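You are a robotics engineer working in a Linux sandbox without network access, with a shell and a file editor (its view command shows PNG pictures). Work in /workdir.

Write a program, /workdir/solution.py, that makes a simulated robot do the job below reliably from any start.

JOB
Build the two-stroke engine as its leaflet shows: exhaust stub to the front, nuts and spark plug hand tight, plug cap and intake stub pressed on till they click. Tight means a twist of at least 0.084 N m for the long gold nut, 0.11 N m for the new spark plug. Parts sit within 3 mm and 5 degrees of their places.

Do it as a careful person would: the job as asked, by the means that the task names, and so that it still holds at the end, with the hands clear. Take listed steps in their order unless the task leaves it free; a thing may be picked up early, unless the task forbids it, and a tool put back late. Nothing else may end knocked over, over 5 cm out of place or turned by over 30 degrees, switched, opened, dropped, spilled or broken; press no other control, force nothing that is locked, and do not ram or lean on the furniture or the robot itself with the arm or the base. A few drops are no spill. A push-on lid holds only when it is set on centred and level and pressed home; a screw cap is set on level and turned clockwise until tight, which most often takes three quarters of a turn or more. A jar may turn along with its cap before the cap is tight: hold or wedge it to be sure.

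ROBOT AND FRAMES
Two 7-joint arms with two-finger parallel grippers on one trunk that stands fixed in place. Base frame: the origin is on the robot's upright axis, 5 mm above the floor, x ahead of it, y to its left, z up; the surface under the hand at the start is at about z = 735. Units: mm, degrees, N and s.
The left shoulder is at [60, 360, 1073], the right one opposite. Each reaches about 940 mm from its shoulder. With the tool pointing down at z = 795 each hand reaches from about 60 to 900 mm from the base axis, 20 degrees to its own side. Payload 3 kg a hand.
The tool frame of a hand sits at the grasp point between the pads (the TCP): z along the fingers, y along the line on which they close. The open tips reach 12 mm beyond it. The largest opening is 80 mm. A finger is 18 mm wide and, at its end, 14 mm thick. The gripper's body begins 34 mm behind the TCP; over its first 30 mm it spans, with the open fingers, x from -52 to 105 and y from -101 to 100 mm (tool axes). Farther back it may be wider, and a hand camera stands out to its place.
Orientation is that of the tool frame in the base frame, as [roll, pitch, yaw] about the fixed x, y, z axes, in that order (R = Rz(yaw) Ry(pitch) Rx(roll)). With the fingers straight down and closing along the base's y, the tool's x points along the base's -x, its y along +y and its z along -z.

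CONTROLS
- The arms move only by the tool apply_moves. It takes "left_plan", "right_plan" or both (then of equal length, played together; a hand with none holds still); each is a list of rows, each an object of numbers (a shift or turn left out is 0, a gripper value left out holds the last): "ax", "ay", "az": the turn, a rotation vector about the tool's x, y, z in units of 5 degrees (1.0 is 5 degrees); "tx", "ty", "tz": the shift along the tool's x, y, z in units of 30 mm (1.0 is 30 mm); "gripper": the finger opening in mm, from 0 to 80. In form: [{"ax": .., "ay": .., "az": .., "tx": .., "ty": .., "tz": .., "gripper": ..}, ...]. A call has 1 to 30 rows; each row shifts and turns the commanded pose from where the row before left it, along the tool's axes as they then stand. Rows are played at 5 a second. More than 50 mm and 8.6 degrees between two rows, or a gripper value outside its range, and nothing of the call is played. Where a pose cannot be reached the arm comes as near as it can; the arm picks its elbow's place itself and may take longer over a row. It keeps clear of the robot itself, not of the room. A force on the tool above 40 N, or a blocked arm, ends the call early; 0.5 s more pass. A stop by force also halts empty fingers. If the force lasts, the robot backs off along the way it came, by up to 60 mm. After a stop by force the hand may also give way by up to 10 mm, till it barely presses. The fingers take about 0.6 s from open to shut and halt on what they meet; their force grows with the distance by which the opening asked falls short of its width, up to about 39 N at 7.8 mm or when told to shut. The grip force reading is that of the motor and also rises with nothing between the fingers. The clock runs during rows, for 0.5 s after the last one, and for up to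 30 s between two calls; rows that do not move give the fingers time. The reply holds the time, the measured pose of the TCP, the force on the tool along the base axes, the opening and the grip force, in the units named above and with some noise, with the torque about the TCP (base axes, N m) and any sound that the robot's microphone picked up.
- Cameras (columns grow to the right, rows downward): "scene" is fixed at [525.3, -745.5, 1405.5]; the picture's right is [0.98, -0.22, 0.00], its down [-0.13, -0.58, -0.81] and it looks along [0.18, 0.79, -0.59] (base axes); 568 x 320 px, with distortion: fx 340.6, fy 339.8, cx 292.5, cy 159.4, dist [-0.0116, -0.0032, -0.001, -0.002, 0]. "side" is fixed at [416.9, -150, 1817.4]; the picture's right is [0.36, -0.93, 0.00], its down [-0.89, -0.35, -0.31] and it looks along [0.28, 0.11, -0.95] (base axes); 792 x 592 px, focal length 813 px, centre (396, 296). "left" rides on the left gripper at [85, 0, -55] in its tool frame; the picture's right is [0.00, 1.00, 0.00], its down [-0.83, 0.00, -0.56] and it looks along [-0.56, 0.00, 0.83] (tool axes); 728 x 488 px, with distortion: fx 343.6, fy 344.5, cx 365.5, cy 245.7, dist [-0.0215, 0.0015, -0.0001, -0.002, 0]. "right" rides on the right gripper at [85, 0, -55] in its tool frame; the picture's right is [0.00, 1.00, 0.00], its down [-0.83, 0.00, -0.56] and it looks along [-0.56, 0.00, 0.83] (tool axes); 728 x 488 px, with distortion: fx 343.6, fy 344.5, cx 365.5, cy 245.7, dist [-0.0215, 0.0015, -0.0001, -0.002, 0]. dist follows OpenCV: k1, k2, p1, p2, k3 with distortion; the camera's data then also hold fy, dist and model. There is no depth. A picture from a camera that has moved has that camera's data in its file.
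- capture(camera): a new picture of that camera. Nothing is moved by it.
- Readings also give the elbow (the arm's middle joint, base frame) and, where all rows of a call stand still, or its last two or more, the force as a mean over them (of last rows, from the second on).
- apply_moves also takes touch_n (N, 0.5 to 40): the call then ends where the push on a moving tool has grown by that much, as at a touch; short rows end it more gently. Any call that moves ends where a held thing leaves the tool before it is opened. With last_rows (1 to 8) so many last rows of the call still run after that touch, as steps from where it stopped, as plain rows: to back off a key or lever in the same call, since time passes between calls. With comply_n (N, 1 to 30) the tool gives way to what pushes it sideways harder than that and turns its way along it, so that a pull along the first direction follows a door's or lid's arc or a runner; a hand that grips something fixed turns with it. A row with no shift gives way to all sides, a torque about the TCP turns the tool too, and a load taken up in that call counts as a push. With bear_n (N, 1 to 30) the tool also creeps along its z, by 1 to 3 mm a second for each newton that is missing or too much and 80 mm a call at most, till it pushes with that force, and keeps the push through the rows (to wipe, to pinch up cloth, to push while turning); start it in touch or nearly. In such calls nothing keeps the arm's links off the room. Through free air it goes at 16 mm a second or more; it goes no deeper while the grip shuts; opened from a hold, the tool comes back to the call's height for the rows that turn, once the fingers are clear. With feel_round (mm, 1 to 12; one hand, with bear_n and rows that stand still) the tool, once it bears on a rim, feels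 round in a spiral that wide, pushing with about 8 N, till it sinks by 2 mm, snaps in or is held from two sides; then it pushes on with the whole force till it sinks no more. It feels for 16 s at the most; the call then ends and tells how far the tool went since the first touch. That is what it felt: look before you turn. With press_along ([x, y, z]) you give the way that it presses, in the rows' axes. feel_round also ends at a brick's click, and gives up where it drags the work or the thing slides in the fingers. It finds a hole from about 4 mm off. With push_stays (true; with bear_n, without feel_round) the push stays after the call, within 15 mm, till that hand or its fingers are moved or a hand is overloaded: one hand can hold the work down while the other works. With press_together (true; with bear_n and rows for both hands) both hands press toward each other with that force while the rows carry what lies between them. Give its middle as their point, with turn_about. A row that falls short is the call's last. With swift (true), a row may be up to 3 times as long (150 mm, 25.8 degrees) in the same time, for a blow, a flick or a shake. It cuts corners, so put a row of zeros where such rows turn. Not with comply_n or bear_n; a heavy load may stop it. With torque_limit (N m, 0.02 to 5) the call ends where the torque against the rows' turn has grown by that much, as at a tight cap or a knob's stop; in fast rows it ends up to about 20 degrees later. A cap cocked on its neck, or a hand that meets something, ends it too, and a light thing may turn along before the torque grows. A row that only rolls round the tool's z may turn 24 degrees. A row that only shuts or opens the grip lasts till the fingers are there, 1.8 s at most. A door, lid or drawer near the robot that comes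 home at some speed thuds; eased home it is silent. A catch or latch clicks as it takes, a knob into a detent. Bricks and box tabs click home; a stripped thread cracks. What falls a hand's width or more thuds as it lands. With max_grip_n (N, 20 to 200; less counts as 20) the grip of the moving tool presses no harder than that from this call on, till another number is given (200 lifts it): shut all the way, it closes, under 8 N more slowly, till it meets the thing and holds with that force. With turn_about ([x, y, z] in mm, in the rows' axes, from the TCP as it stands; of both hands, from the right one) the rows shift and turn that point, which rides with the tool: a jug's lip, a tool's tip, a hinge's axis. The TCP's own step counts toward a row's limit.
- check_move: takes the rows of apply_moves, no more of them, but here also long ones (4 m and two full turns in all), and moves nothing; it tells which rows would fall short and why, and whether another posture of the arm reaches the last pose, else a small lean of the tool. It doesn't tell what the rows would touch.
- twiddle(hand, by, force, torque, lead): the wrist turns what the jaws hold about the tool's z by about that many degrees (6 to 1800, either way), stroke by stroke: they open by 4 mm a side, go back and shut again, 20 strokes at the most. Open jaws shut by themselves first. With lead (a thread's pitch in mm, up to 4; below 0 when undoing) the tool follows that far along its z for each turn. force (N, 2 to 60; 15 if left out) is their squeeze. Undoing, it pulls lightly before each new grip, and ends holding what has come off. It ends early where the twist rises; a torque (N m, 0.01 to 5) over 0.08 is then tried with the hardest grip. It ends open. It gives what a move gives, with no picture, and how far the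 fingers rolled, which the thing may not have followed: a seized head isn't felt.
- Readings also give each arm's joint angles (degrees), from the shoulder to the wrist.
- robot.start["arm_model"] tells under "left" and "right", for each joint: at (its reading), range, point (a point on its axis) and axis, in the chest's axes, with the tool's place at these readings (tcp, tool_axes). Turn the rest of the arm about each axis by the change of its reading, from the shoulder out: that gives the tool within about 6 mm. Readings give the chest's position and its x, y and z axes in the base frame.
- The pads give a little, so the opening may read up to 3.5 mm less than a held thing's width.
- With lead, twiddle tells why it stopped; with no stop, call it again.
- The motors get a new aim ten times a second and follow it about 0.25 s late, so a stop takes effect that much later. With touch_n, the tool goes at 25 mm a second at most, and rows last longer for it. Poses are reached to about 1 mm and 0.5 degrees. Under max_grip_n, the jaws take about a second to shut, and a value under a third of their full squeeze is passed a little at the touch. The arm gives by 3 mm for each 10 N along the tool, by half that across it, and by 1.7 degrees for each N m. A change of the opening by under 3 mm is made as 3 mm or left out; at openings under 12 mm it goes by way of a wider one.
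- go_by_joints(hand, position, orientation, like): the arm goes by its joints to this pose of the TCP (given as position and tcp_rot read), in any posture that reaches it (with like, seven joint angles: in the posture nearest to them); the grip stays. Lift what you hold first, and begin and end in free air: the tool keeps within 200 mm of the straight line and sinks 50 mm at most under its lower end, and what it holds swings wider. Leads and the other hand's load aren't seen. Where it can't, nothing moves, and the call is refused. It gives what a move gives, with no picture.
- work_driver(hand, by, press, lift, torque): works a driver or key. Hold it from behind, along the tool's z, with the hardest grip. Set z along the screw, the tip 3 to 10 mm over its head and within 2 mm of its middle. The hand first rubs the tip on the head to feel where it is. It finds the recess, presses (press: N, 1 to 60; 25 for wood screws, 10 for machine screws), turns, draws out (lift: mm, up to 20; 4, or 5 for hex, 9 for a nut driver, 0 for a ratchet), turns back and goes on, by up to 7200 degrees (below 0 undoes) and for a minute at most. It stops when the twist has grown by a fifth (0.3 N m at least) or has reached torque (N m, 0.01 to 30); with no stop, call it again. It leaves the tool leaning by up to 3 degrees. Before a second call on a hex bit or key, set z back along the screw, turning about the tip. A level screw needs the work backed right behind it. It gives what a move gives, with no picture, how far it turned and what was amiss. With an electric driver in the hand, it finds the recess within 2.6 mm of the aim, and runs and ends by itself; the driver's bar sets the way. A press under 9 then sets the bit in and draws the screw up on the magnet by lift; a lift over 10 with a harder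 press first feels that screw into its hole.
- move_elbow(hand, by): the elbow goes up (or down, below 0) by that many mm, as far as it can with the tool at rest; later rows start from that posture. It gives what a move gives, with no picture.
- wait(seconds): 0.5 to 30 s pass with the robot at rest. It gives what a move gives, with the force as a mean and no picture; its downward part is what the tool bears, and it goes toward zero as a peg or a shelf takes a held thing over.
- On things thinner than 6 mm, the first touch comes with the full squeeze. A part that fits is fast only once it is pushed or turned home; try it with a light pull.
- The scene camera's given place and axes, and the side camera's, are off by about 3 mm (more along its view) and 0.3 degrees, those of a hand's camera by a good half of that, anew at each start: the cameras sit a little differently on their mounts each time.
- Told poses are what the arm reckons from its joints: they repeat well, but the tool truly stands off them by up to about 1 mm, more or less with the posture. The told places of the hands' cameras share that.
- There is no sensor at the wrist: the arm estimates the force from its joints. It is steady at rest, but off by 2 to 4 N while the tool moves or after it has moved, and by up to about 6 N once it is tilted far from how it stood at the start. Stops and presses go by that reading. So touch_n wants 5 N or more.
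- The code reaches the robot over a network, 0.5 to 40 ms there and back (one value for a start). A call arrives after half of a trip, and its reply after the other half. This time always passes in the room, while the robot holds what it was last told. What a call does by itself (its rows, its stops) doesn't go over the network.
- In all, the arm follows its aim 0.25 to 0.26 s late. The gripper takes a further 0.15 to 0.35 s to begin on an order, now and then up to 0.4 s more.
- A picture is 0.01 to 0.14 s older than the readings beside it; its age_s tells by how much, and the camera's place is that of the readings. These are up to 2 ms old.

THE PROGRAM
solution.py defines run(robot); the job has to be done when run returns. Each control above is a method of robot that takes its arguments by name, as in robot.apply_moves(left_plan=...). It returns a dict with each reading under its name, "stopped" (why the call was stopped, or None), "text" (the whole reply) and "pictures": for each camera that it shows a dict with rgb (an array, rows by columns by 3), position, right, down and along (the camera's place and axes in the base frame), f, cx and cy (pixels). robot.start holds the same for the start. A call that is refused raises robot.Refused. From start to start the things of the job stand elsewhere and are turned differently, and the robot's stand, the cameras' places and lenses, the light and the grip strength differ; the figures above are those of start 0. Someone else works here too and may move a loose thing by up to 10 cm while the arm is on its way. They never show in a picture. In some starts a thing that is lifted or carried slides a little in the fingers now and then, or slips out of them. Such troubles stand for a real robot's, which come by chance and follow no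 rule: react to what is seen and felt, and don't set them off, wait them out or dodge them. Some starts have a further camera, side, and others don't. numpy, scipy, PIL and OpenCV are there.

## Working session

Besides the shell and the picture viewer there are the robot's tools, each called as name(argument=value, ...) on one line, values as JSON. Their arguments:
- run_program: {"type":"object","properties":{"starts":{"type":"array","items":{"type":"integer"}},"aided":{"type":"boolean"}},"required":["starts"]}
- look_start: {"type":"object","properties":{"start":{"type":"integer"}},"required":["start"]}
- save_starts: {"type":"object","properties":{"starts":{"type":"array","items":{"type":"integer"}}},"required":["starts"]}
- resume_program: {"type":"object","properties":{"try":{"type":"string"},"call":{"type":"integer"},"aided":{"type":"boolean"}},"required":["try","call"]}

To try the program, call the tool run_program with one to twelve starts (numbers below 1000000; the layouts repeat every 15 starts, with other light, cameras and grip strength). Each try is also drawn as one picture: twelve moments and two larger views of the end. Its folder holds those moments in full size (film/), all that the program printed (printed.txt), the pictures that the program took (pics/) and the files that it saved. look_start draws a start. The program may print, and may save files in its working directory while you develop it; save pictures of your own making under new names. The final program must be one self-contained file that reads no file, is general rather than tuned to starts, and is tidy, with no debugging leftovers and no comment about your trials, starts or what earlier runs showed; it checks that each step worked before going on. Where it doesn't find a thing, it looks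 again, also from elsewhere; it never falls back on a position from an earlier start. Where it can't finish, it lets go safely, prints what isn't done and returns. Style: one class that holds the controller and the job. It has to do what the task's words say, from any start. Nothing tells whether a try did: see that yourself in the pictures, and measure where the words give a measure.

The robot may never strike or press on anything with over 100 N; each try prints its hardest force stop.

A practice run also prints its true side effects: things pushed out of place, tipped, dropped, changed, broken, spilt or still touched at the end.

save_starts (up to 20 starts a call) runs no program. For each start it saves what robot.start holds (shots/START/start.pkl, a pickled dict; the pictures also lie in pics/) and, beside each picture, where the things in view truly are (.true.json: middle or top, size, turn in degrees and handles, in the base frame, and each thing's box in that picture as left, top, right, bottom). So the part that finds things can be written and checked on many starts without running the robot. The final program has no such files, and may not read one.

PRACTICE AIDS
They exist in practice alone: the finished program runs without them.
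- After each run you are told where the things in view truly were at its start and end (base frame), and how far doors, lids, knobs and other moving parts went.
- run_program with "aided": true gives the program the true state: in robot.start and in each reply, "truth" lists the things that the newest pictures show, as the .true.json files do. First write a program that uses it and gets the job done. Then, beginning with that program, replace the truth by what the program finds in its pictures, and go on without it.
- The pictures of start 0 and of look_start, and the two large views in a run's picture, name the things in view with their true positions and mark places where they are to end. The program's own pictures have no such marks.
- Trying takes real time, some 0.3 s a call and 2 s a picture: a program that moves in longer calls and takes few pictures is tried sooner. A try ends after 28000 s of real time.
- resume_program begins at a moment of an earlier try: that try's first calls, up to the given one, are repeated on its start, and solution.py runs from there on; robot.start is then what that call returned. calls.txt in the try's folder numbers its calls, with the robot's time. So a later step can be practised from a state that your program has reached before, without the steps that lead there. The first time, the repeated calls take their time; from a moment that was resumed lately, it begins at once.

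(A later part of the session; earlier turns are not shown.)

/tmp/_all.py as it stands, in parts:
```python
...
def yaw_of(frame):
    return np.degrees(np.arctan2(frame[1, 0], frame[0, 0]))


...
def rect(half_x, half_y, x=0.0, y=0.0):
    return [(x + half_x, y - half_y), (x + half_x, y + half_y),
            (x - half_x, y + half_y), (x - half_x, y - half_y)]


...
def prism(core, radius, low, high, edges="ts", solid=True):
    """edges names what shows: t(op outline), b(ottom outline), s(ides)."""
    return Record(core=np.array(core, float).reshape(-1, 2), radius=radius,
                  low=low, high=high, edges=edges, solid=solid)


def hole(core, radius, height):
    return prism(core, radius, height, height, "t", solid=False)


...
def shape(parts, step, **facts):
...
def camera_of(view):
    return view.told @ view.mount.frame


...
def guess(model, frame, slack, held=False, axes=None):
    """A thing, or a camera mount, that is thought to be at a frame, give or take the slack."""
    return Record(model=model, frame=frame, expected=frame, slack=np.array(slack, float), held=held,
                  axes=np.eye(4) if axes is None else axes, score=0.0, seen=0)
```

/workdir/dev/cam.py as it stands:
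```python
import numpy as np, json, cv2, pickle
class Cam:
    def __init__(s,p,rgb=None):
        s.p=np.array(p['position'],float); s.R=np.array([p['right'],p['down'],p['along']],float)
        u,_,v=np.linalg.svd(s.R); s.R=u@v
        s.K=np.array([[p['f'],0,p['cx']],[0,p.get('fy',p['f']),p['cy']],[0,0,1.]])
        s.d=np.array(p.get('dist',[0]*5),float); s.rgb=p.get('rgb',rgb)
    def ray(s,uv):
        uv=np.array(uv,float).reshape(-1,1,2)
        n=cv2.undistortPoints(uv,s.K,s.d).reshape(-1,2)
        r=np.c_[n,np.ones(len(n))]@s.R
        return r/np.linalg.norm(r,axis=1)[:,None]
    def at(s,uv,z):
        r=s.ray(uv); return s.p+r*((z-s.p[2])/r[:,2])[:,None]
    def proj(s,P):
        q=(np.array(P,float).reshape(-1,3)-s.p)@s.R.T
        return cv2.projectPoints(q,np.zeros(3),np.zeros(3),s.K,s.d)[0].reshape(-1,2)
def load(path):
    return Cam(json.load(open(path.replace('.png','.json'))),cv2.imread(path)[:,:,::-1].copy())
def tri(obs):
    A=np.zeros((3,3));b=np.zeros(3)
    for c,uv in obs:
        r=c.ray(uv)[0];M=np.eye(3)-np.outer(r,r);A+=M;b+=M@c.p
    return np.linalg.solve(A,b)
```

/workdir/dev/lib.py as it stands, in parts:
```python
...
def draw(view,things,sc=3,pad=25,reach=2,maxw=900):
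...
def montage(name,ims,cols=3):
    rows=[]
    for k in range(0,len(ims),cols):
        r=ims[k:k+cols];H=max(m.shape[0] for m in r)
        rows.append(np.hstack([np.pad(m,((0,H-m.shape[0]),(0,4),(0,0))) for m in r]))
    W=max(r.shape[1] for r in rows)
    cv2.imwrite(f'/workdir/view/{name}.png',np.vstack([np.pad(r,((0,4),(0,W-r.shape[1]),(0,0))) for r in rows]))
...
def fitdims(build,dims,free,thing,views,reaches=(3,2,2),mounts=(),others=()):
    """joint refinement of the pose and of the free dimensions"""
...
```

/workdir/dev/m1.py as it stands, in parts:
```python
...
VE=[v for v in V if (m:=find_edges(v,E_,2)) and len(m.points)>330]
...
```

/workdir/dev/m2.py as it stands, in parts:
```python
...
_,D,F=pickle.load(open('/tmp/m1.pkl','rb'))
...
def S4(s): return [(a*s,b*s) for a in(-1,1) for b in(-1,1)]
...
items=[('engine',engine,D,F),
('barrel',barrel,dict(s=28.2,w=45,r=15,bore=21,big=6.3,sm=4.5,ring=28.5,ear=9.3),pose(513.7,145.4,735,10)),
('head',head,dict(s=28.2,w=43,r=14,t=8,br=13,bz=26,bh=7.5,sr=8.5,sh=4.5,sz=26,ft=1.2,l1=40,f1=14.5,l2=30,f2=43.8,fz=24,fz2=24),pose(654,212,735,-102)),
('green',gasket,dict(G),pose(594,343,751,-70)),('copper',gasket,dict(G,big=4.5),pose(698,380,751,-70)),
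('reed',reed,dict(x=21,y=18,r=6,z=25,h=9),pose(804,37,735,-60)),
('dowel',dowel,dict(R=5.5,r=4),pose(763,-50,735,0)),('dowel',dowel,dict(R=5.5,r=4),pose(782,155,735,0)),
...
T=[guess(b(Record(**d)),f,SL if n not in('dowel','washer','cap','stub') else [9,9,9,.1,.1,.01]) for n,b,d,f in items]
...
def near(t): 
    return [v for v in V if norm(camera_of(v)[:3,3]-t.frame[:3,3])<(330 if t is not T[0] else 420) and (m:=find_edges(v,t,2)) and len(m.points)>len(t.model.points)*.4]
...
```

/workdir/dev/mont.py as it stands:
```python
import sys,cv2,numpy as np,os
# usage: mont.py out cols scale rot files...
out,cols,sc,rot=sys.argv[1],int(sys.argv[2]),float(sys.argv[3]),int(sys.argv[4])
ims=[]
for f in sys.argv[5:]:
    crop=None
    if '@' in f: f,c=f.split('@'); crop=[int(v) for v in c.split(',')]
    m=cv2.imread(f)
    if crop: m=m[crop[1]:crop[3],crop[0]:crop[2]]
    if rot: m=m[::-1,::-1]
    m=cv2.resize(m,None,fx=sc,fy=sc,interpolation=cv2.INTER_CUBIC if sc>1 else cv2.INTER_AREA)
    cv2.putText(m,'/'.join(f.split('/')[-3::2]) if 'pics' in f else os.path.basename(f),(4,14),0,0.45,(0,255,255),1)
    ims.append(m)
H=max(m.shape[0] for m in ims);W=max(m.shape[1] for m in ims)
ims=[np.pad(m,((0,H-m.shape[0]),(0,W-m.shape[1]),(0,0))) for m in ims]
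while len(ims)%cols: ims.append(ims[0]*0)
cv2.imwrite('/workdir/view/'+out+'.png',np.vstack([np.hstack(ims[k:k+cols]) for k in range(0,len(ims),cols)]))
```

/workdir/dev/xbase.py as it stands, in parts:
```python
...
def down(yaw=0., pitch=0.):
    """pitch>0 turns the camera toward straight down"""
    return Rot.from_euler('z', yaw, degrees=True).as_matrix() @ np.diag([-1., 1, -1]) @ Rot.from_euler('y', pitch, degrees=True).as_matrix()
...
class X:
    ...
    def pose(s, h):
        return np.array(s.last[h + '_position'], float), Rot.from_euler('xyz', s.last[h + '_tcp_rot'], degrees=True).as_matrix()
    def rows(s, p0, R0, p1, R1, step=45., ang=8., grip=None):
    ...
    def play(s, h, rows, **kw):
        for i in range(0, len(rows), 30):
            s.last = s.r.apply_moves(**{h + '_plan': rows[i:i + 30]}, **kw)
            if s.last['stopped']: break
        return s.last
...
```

View /workdir/view/a.png

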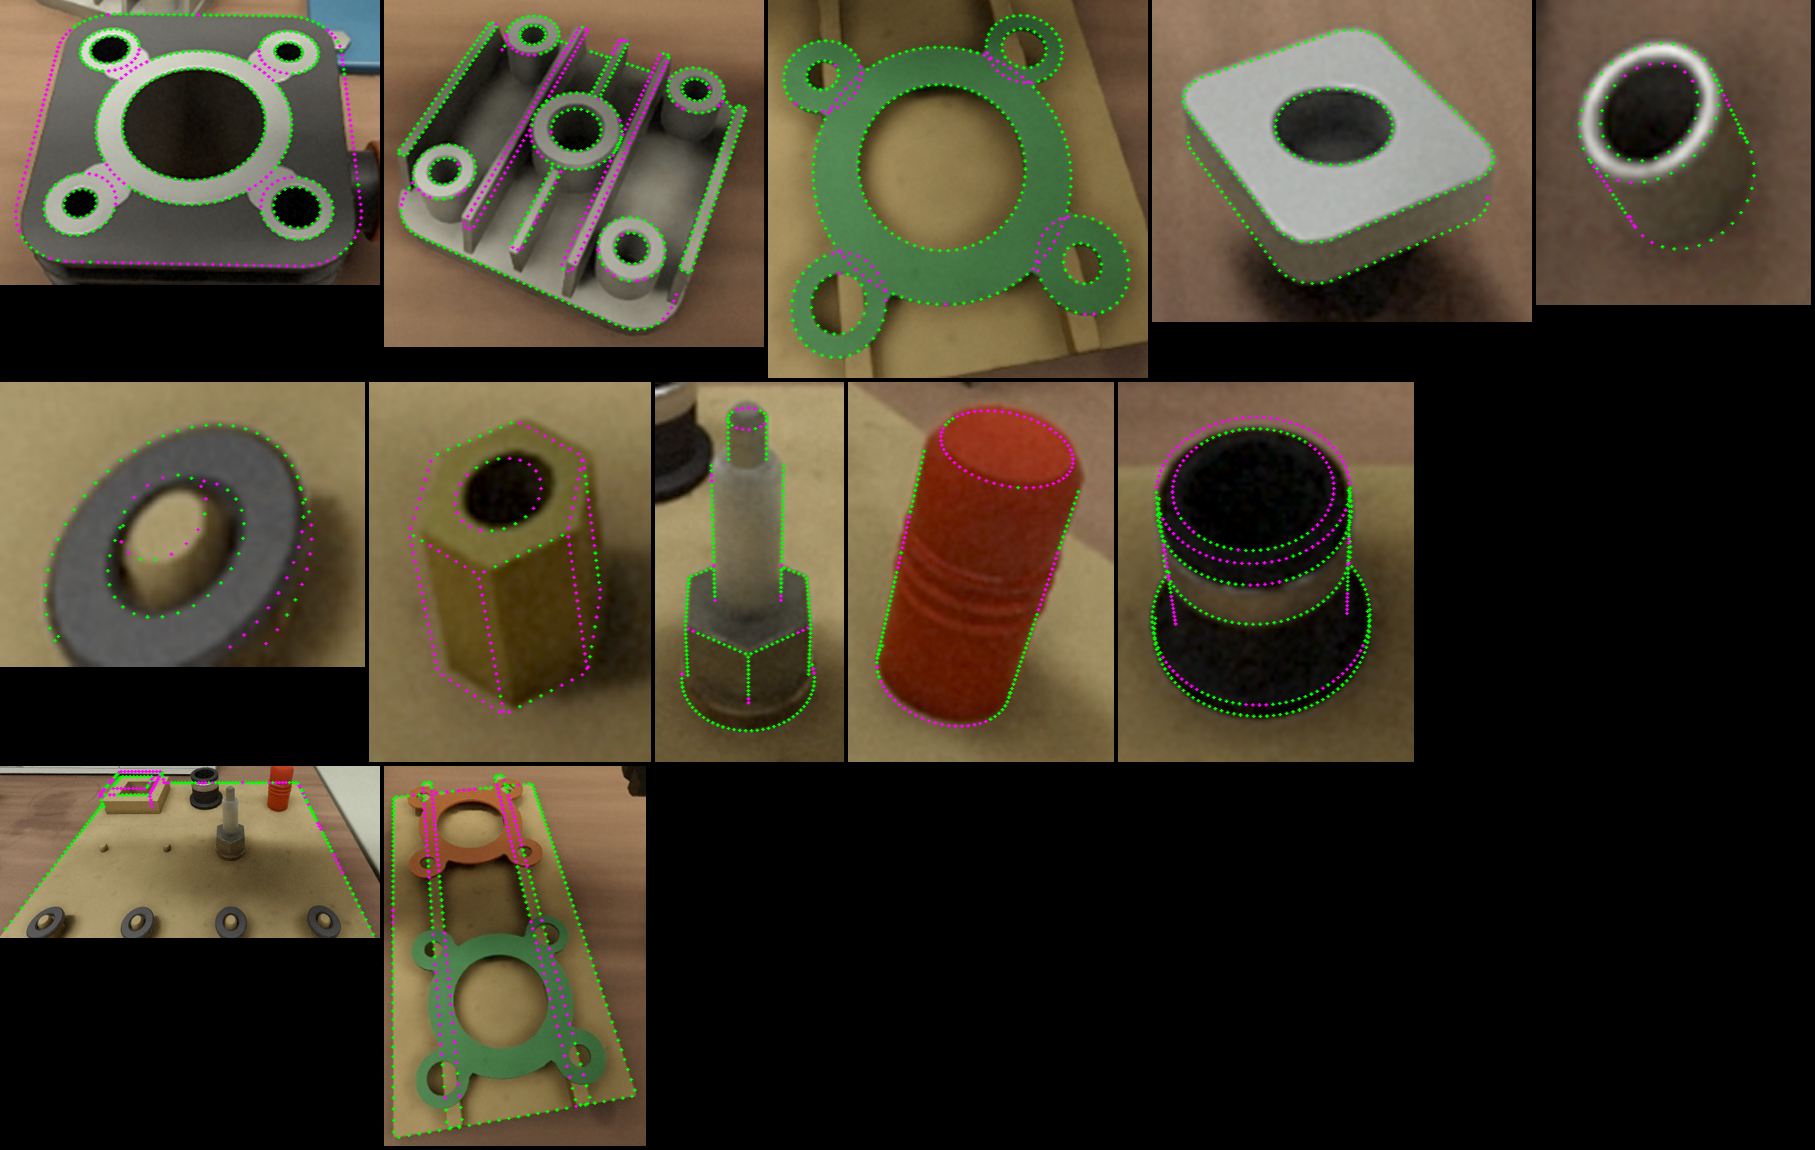

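```bash
cd /workdir
cat dev/xbase.py > solution.py; cat >> solution.py <<'E'
import sys
def run(robot):
    sys.stdout=open('log.txt','w')
    x = X(robot); h='right'
    aim=[*x.pose(h)]
    def mv(p,R=None,step=45.,still=0,tag='',**kw):
        R=aim[1] if R is None else R; p=np.array(p,float)
        x.play(h,x.rows(aim[0],aim[1],p,R,step)+[{}]*still,**kw); d=p-aim[0]; aim[:]=p,R
        p1,R1=x.pose(h); l=x.last
        print(tag,d,'err',p1-p,Rot.from_matrix(R1@R.T).as_rotvec(degrees=True).round(1),l[h+'_force'],l['clock'],l['stopped'] or '',[t for t in l['text'].split('\n') if not t.startswith(('left_', 'right_', 'clock', 'chest','right joints'))] or '')
    P=np.array([540,-150,930.])
    mv(P,down(10)); mv(P);mv(P)
    rs=np.random.RandomState(0)
    for d in [(0,0,-3),(0,0,3),(3,0,0),(-3,0,0),(0,3,0),(0,-3,0),(0,.3,-3),(0,.3,-3),(0,.3,-3),(.3,0,-3),(.3,0,-3),(0,0,-10),(0,0,10),(0,10,0),(0,-10,0)]:
        mv(aim[0]+d,still=1)
    for i in range(7): mv(aim[0]+(0,.3,0))
    for i in range(3): mv(aim[0]+(0,0,-10),step=2,tag='slow')
    for i in range(2): mv(aim[0]+(0,0,-10),step=2,tag='touch',touch_n=6)
    x.play(h,[dict(gripper=0)])
    mv([540,-150,760]);mv([540,-150,756],still=3)
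    mv([540,-150,736],step=1,tag='TOUCH',touch_n=6); print(x.pose(h)[0]); aim[:]=x.pose(h)
    mv(aim[0],still=3)
    for i in range(4): mv(aim[0]+(0,0,-1.2),still=3)
    for i in range(5): mv(aim[0]+(0,0,1.2),still=3)
    mv([540,-150,756],still=3)
    mv([540,-150,736],step=4,tag='TOUCH4',touch_n=6); print(x.pose(h)[0]); aim[:]=x.pose(h)
    mv([540,-150,751],still=3)
    mv(aim[0],still=9,tag='bear',bear_n=10);print(x.pose(h)[0]); aim[:]=x.pose(h)
    mv(aim[0],still=3)
    mv([540,-150,800],still=3)
    print(robot.check_move(right_plan=[dict(tx=-15.)]))
    sys.stdout.flush()
E
```

```text
(no output)
```

run_program(starts=[0], aided=true)

```text
start 0: the program ran to its end; ended at 56 s after 51 calls; force stops 1, the hardest at 40 N; side effects: none; picture: runs/005_start0/film.png
truly, at the start (base frame, mm): green base gasket middle [594.0, 343.0, 752.0], turned -70.0 degrees; copper head gasket middle [698.0, 380.0, 752.0], turned -70.0 degrees; finned cylinder barrel middle [515.0, 138.0, 766.0], turned 10.0 degrees; small finned head middle [654.0, 212.0, 748.0], turned -102.0 degrees; hollow dowel middle [782.0, 155.0, 743.0], turned 56.0 degrees; hollow dowel middle [763.0, -50.0, 743.0], turned 81.0 degrees; thick black washer middle [719.0, -180.0, 760.0], turned -78.0 degrees; thick black washer middle [730.0, -229.0, 760.0], turned -78.0 degrees; thick black washer middle [740.0, -278.0, 760.0], turned -78.0 degrees; thick black washer middle [751.0, -327.0, 760.0], turned -78.0 degrees; reed valve middle [804.0, 37.0, 752.0], turned -60.0 degrees; long gold nut middle [668.0, -191.0, 758.0], turned -78.0 degrees; long gold nut middle [679.0, -240.0, 758.0], turned -78.0 degrees; long gold nut middle [689.0, -289.0, 758.0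], turned -78.0 degrees; long gold nut middle [700.0, -338.0, 758.0], turned -78.0 degrees; new spark plug middle [799.0, -265.0, 774.0], turned -78.0 degrees
truly, at the end (base frame, mm): green base gasket middle [594.0, 343.0, 752.0], turned -70.0 degrees; copper head gasket middle [698.0, 380.0, 752.0], turned -70.0 degrees; finned cylinder barrel middle [515.0, 138.0, 766.0], turned 10.0 degrees; small finned head middle [654.0, 212.0, 748.0], turned -102.0 degrees; hollow dowel middle [782.0, 155.0, 743.0], turned 56.0 degrees; hollow dowel middle [763.0, -50.0, 743.0], turned 81.0 degrees; thick black washer middle [719.0, -180.0, 760.0], turned -78.0 degrees; thick black washer middle [730.0, -229.0, 760.0], turned -78.0 degrees; thick black washer middle [740.0, -278.0, 760.0], turned -78.0 degrees; thick black washer middle [751.0, -327.0, 760.0], turned -78.0 degrees; reed valve middle [804.0, 37.0, 752.0], turned -60.0 degrees; long gold nut middle [668.0, -191.0, 758.0], turned -78.0 degrees; long gold nut middle [679.0, -240.0, 758.0], turned -78.0 degrees; long gold nut middle [689.0, -289.0, 758.0], turned -78.0 degrees; long gold nut middle [700.0, -338.0, 758.0], turned -78.0 degrees; new spark plug middle [799.0, -265.0, 774.0], turned -78.0 degrees
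```

```bash
cd /workdir; cat $(find runs/004* -name log.txt) | cut -c1-420
```

```text
find: ‘runs/004*’: No such file or directory
```

```bash
cd /workdir; ls runs/005*; cat $(find runs/005* -name log.txt) | cut -c1-420
```

```text
calls.txt
film
film.png
log.txt
pics
printed.txt
solution.py
 [  84.9  103.9 -158.9] err [-0.4 -0.5  0.6] [-0.1 -0.  -0.1] [-0.1, -1.1, -0.7] 1.6  
 [0. 0. 0.] err [-0.5 -0.2 -0.3] [ 0.  -0.2 -0.2] [-0.1, 0.2, -1.6] 2.2  
 [0. 0. 0.] err [-0.5 -0.2 -0.2] [ 0.  -0.2 -0.2] [-0.2, 0.2, -1.7] 3.0  
 [ 0.  0. -3.] err [-0.4 -0.1  0.2] [ 0.  -0.2 -0.2] [1.0, -0.7, -0.2] 3.9  
 [0. 0. 3.] err [-0.5 -0.2 -0.2] [ 0.  -0.2 -0.2] [0.4, -0.1, -0.5] 4.8  
 [3. 0. 0.] err [-0.3  0.1 -0.4] [ 0.  -0.2 -0.2] [-1.5, -0.2, 0.2] 5.7  
 [-3.  0.  0.] err [-0.4 -0.1 -0.5] [ 0.  -0.2 -0.2] [1.0, 0.2, 0.4] 6.6  
 [0. 3. 0.] err [-0.4  0.3 -0.4] [ 0.  -0.2 -0.2] [0.2, 0.4, -2.7] 7.5  
 [ 0. -3.  0.] err [-0.3 -0.1 -0.6] [ 0.  -0.2 -0.2] [0.4, 1.9, -2.5] 8.4  
 [ 0.   0.3 -3. ] err [-0.1 -0.2  0.3] [ 0.  -0.2 -0.2] [-0.6, -0.2, -0.7] 9.3  
 [ 0.   0.3 -3. ] err [ 0.  -0.3 -0.2] [ 0.  -0.2 -0.2] [0.6, -0.4, -0.1] 10.2  
 [ 0.   0.3 -3. ] err [-0.1  0.3 -0.2] [ 0.  -0.2 -0.2] [-0.1, -0.6, -1.9] 11.1  
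 [ 0.3  0.  -3. ] err [-0.3 -0.   0.1] [ 0.  -0.2 -0.2] [1.3, 0.2, -1.3] 12.0  
 [ 0.3  0.  -3. ] err [ 0.4  0.1 -0.2] [ 0.  -0.2 -0.2] [-0.6, -0.1, -0.8] 12.9  
 [  0.   0. -10.] err [-0.5  0.6 -0.2] [ 0.  -0.1 -0.2] [0.0, -2.1, -0.3] 13.8  
 [ 0.  0. 10.] err [-0.5  0.3  0.2] [ 0.  -0.2 -0.2] [0.6, -0.2, -1.9] 14.7  
 [ 0. 10.  0.] err [-0.2 -0.1  0.3] [ 0.  -0.2 -0.2] [0.7, -0.7, -1.3] 15.6  
 [  0. -10.   0.] err [0.5 0.1 0.4] [ 0.  -0.2 -0.2] [2.0, 2.3, -0.7] 16.5  
 [0.  0.3 0. ] err [ 0.5 -0.2  0.3] [ 0.  -0.2 -0.2] [1.9, 2.2, -0.7] 17.2  
 [0.  0.3 0. ] err [ 0.5 -0.5  0.3] [ 0.  -0.2 -0.2] [1.9, 2.2, -0.7] 17.9  
 [0.  0.3 0. ] err [0.4 0.5 0.4] [ 0.  -0.2 -0.2] [1.1, 1.4, -2.0] 18.6  
 [0.  0.3 0. ] err [0.4 0.2 0.3] [ 0.  -0.2 -0.2] [1.2, 1.4, -2.0] 19.3  
 [0.  0.3 0. ] err [ 0.4 -0.1  0.4] [ 0.  -0.2 -0.2] [1.1, 1.4, -2.0] 20.0  
 [0.  0.3 0. ] err [ 0.4 -0.4  0.3] [ 0.  -0.2 -0.2] [1.1, 1.4, -1.9] 20.7  
 [0.  0.3 0. ] err [ 0.7 -0.   0.4] [ 0.  -0.2 -0.2] [1.4, 0.0, -1.9] 21.4  
slow [  0.   0. -10.] err [ 0.   0.3 -0.6] [ 0.  -0.1 -0.2] [-0.1, -0.7, -2.2] 22.9  
slow [  0.   0. -10.] err [ 0.5  0.2 -0.1] [ 0.  -0.2 -0.2] [1.4, 1.5, -0.7] 24.4  
slow [  0.   0. -10.] err [0.3 0.1 0.6] [ 0.  -0.2 -0.2] [0.7, -0.8, -0.8] 25.9  
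touch [  0.   0. -10.] err [ 0.2 -0.1 -0.6] [ 0.  -0.2 -0.2] [0.9, 1.4, -0.3] 27.4  
touch [  0.   0. -10.] err [ 0.6 -0.   0.2] [ 0.  -0.2 -0.2] [1.7, 0.5, -0.1] 28.9  
 [  -0.6   -3.  -105. ] err [0.3 0.3 0.3] [-0.1 -0.2 -0.2] [0.6, -0.9, -1.0] 31.3  
 [ 0.  0. -4.] err [ 0.4 -0.2  0.1] [-0.1 -0.2 -0.2] [1.3, -1.1, -0.1] 32.6  
TOUCH [  0.   0. -20.] err [ 0.1 -0.4 12.1] [-0.1 -0.2 -0.2] [-0.4, 0.9, 0.0] 35.3 stopped in row 11 (right hand): the force on the tool changed by as much as was asked; the commanded pose now lies on the row's line, as far along as the tool got ["stopped in row 11 (right hand): the force on the tool changed by as much as was asked; the commanded pose now lies on the row's line, as far along as the tool got"]
[ 540.1 -150.4  748.1]
 [0. 0. 0.] err [ 0.   0.  -0.1] [0. 0. 0.] [-0.4, 0.9, 0.0] 36.6  
 [ 0.   0.  -1.2] err [0.  0.  1.1] [0.1 0.1 0. ] [-1.0, 0.5, 2.6] 37.9  
 [ 0.   0.  -1.2] err [0.  0.  2.3] [0.1 0.1 0. ] [-1.8, 0.1, 5.1] 39.2  
 [ 0.   0.  -1.2] err [0.1 0.  3.5] [0.1 0.1 0. ] [-2.7, -0.2, 7.6] 40.5  
 [ 0.   0.  -1.2] err [0.1 0.  4.7] [0.1 0.1 0. ] [-4.3, -1.1, 12.3] 41.8  
 [0.  0.  1.2] err [0.1 0.  3.5] [0.1 0.1 0. ] [-3.6, -0.7, 10.0] 43.1  
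 [0.  0.  1.2] err [0.1 0.  2.3] [0.1 0.1 0. ] [-2.7, -0.3, 7.6] 44.4  
 [0.  0.  1.2] err [0.  0.  1.1] [0.1 0.1 0. ] [-1.1, 0.4, 3.0] 45.7  
 [0.  0.  1.2] err [ 0.   0.  -0.1] [0. 0. 0.] [-0.6, 0.7, 0.3] 47.0  
 [0.  0.  1.2] err [ 0.4  0.2 -0.2] [0. 0. 0.] [0.3, -0.5, -1.6] 48.3  
 [-0.1  0.4  6.7] err [-0.2 -0.3 -0.2] [0. 0. 0.] [1.2, -0.9, -2.7] 49.6  
TOUCH4 [  0.   0. -20.] err [ 0.5  0.6 12.1] [-0.   0.1  0. ] [0.3, 0.3, -1.5] 50.8 stopped in row 4 (right hand): the force on the tool changed by as much as was asked; the commanded pose now lies on the row's line, as far along as the tool got ["stopped in row 4 (right hand): the force on the tool changed by as much as was asked; the commanded pose now lies on the row's line, as far along as the tool got"]
[ 540.5 -149.4  748.1]
 [-0.5 -0.6  2.9] err [-0.1 -0.4  0. ] [ 0.  -0.1 -0. ] [-0.6, -0.1, -2.3] 52.1  
bear [0. 0. 0.] err [ 0.1 -0.2 -2.9] [0.1 0.  0. ] [-0.1, 1.2, 0.0] 53.0 stopped in row 2 (right hand): the force on the tool passed its limit at 40 N (the readings are from after the stop); the commanded pose is now the measured one ['stops so far: 1, the hardest at 40 N', 'stopped in row 2 (right hand): the force on the tool passed its limit at 40 N (the readings are from after the stop); the commanded pose is now 
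[ 540.1 -150.2  748.1]
 [0. 0. 0.] err [ 0.   0.  -0.1] [ 0.  -0.1 -0.1] [0.4, 0.9, 0.3] 54.3  ['stops so far: 1, the hardest at 40 N']
 [-0.1  0.2 51.9] err [-0.3 -0.2 -0.7] [-0.  -0.  -0.1] [-0.1, -0.9, -2.7] 55.8  ['stops so far: 1, the hardest at 40 N']
{'stopped': None, 'text': 'right hand would fall short: row 1 (row 1: the arm is stretched; short by 164.0 mm and 0.0 degrees; no clear posture reaches the last pose from here)', 'right hand would fall short': 'row 1 (row 1: the arm is stretched; short by 164.0 mm and 0.0 degrees; no clear posture reaches the last pose from here)', 'truth': [{'name': 'green base gasket', 'centre': [594.0, 343.0, 752.0], 'size': [78.0
```

```bash
cd /workdir
cd dev; cat > m3.py <<'E'
exec(open('m2.py').read().split("# each view gets")[0])
def fingers(d,gap=80.1):
    return shape([prism(rect(d.w,(d.t-d.i)/2,0,s*(gap/2+(d.t+d.i)/2)),0,d.a,d.b,'tbs') for s in(1,-1)]+[prism(rect(d.w,3,0,s*(gap/2+d.t+3)),0,d.a,d.b,'') for s in(1,-1)],1)
ims=[]
for side in('left','right'):
    W=[v for v in V if side in v.path]
    keep=[v.blockers for v in W]
    for v in W: v.blockers=[]
    d=dict(w=8.7,t=8,i=0.1,a=-5.5,b=12.2)
    f=guess(fingers(Record(**d)),np.eye(4),[2,2,2,.01,.01,.01],held=True)
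    fit([f],W,(8,4,2));fitdims(fingers,d,['w','t','i','a'],f,W,(4,2));ims.append(draw(W[3],[f],maxw=1500,pad=50))
    for v,k in zip(W,keep): v.blockers=k
montage('b',ims,1)
for v in V: v.mount=guess(None,v.mount.frame,[3,3,3,.3,.3,.3])
D.update(s=28.,kc=82.,bx=110.)
t=T[0];t.expected=t.frame=pose(*t.frame[:3,3],yaw_of(t.frame));VE=near(t)
for i in range(3): fitdims(engine,D,[k for k in D if k not in('s','kc')],t,VE,(2,2,2),[v.mount for v in VE])
def barrel(d):
    S=S4(28)
    return shape([prism(rect(d.w-d.r,d.w-d.r),d.r,0,d.h,'t'),hole((0,0),d.bore,62),hole(S[0],d.big,62),hole(S[3],d.big,62),hole(S[1],d.sm,62),hole(S[2],d.sm,62),prism((0,0),d.ring,58,62.001,'t')]+[prism(s,d.ear,58,62,'t') for s in S],2)
for i,b,d in [(1,barrel,dict(w=45,r=15,bore=21,big=6.3,sm=4.5,ring=28.5,ear=9.3,h=60)),(2,head,{**items[2][2],'f1':13.,'s':28}),(18,stub,dict(R=17,t=3,r=13,h=30,i=9,b=13.6,b0=19,b1=26))]:
    t=T[i];W=near(t);fitdims(b,d,[k for k in d if k!='s'],t,W,(4,3,2,2),[v.mount for v in W] if i<18 else [])
best=lambda t:min(near(t),key=lambda v:norm(camera_of(v)[:3,3]-t.frame[:3,3]))
montage('a',[draw(best(T[i]),[T[i]],sc=5,pad=10,maxw=450) for i in (1,2,18)]+[ims[0]],3)
from cam import load
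c=load('/workdir/runs/003_start0/pics/027_left.png')
def onplane(x,y,Y):
    r=c.ray((727-x/1.2,487-y/1.2))[0];p=c.p+r*(Y-c.p[1])/r[1];return (448.3-p[0]).round(1),(950.1-p[2]).round(1)
print('box',onplane(333,288,-135),onplane(333,237,-135),'cam',[onplane(*q,-138) for q in[(541,282),(563,254),(535,236),(513,266)]],'tip',onplane(406,372,-130),'body',[onplane(*q,-55) for q in[(368,306),(430,306),(363,285),(367,172),(435,172)]],'wrist',[onplane(*q,-150) for q in[(349,200),(471,195)]])
E
python3 m3.py
```

```text
[-0.17  0.98  0.34] [-0.05 -0.02 -0.23]
[ 1.34 -2.49  1.26] [-0.16 -0.12 -0.11]
{'w': 8.7, 't': 8.42, 'i': -0.06, 'a': -5.01}
[ 1.08  0.55 -1.26] yaw -0.00 tilt 0.01 score 0.60 n 3696
{'w': 8.85, 't': 8.26, 'i': 0.11, 'a': -4.92}
[ 0.24  0.54 -0.74] yaw -0.02 tilt 0.02 score 0.34 n 4386
{'px': 109.74, 'py': 61.07, 'pc': 25.06, 'dx': 40.94, 'dy': 41.06, 'dr': 9.62, 'deck': 92.16, 'bx': 110.12, 'by': 26.11, 'bz': 70.11, 'kx': 13.8, 'ky': 11.76, 'pr': 19.75, 'pz': 138.52, 'cb': 6.11, 'hr': 19.56, 'sr': 3.15, 'tr': 3.48, 'sz': 196.12, 'qr': 2.87, 'qz': 197.05}
[671.58  42.74 734.55] yaw -81.06 tilt 0.08 score 0.88 n 12269
{'px': 109.72, 'py': 61.04, 'pc': 25.07, 'dx': 40.92, 'dy': 41.06, 'dr': 9.61, 'deck': 92.16, 'bx': 110.1, 'by': 26.11, 'bz': 70.1, 'kx': 13.8, 'ky': 11.76, 'pr': 19.71, 'pz': 138.14, 'cb': 6.11, 'hr': 19.55, 'sr': 3.15, 'tr': 3.48, 'sz': 196.06, 'qr': 2.88, 'qz': 196.99}
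[671.57  42.74 734.64] yaw -81.06 tilt 0.08 score 0.88 n 12251
{'px': 109.71, 'py': 61.01, 'pc': 25.07, 'dx': 40.92, 'dy': 41.06, 'dr': 9.61, 'deck': 92.16, 'bx': 110.09, 'by': 26.11, 'bz': 70.1, 'kx': 13.8, 'ky': 11.76, 'pr': 19.68, 'pz': 137.98, 'cb': 6.1, 'hr': 19.56, 'sr': 3.15, 'tr': 3.48, 'sz': 196.02, 'qr': 2.88, 'qz': 196.95}
[671.57  42.75 734.67] yaw -81.06 tilt 0.08 score 0.88 n 12259
{'w': 44.67, 'r': 17.05, 'bore': 20.38, 'big': 6.06, 'sm': 4.26, 'ring': 27.76, 'ear': 9.28, 'h': 61.3}
[513.25 147.89 734.62] yaw 9.89 tilt 0.04 score 0.75 n 1267
{'w': 43.04, 'r': 11.32, 't': 8.61, 'br': 13.51, 'bz': 25.02, 'bh': 7.39, 'sr': 8.7, 'sh': 4.22, 'sz': 25.54, 'ft': 1.44, 'l1': 39.5, 'f1': 12.89, 'l2': 28.09, 'f2': 42.65, 'fz': 24.05, 'fz2': 24.79}
[653.16 212.49 734.5 ] yaw -102.47 tilt 0.03 score 0.76 n 3755
{'R': 16.86, 't': 2.7, 'r': 13.35, 'h': 30.19, 'i': 9.2, 'b': 13.4, 'b0': 18.58, 'b1': 27.38}
[ 857.31 -227.35  750.68] yaw 0.00 tilt 0.05 score 0.54 n 2538
box (np.float64(-50.9), np.float64(-42.3)) (np.float64(-51.0), np.float64(-77.4)) cam [(np.float64(93.2), np.float64(-46.6)), (np.float64(108.6), np.float64(-66.1)), (np.float64(89.1), np.float64(-78.6)), (np.float64(73.8), np.float64(-57.7))] tip (np.float64(-0.1), np.float64(14.4)) body [(np.float64(-13.8), np.float64(-32.6)), (np.float64(16.8), np.float64(-32.7)), (np.float64(-16.3), np.float64(-43.0)), (np.float64(-14.6), np.float64(-99.0)), (np.float64(19.2), np.float64(-98.9))] wrist [(np.float64(-43.2), np.float64(-106.3)), (np.float64(45.6), np.float64(-109.9))]
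```

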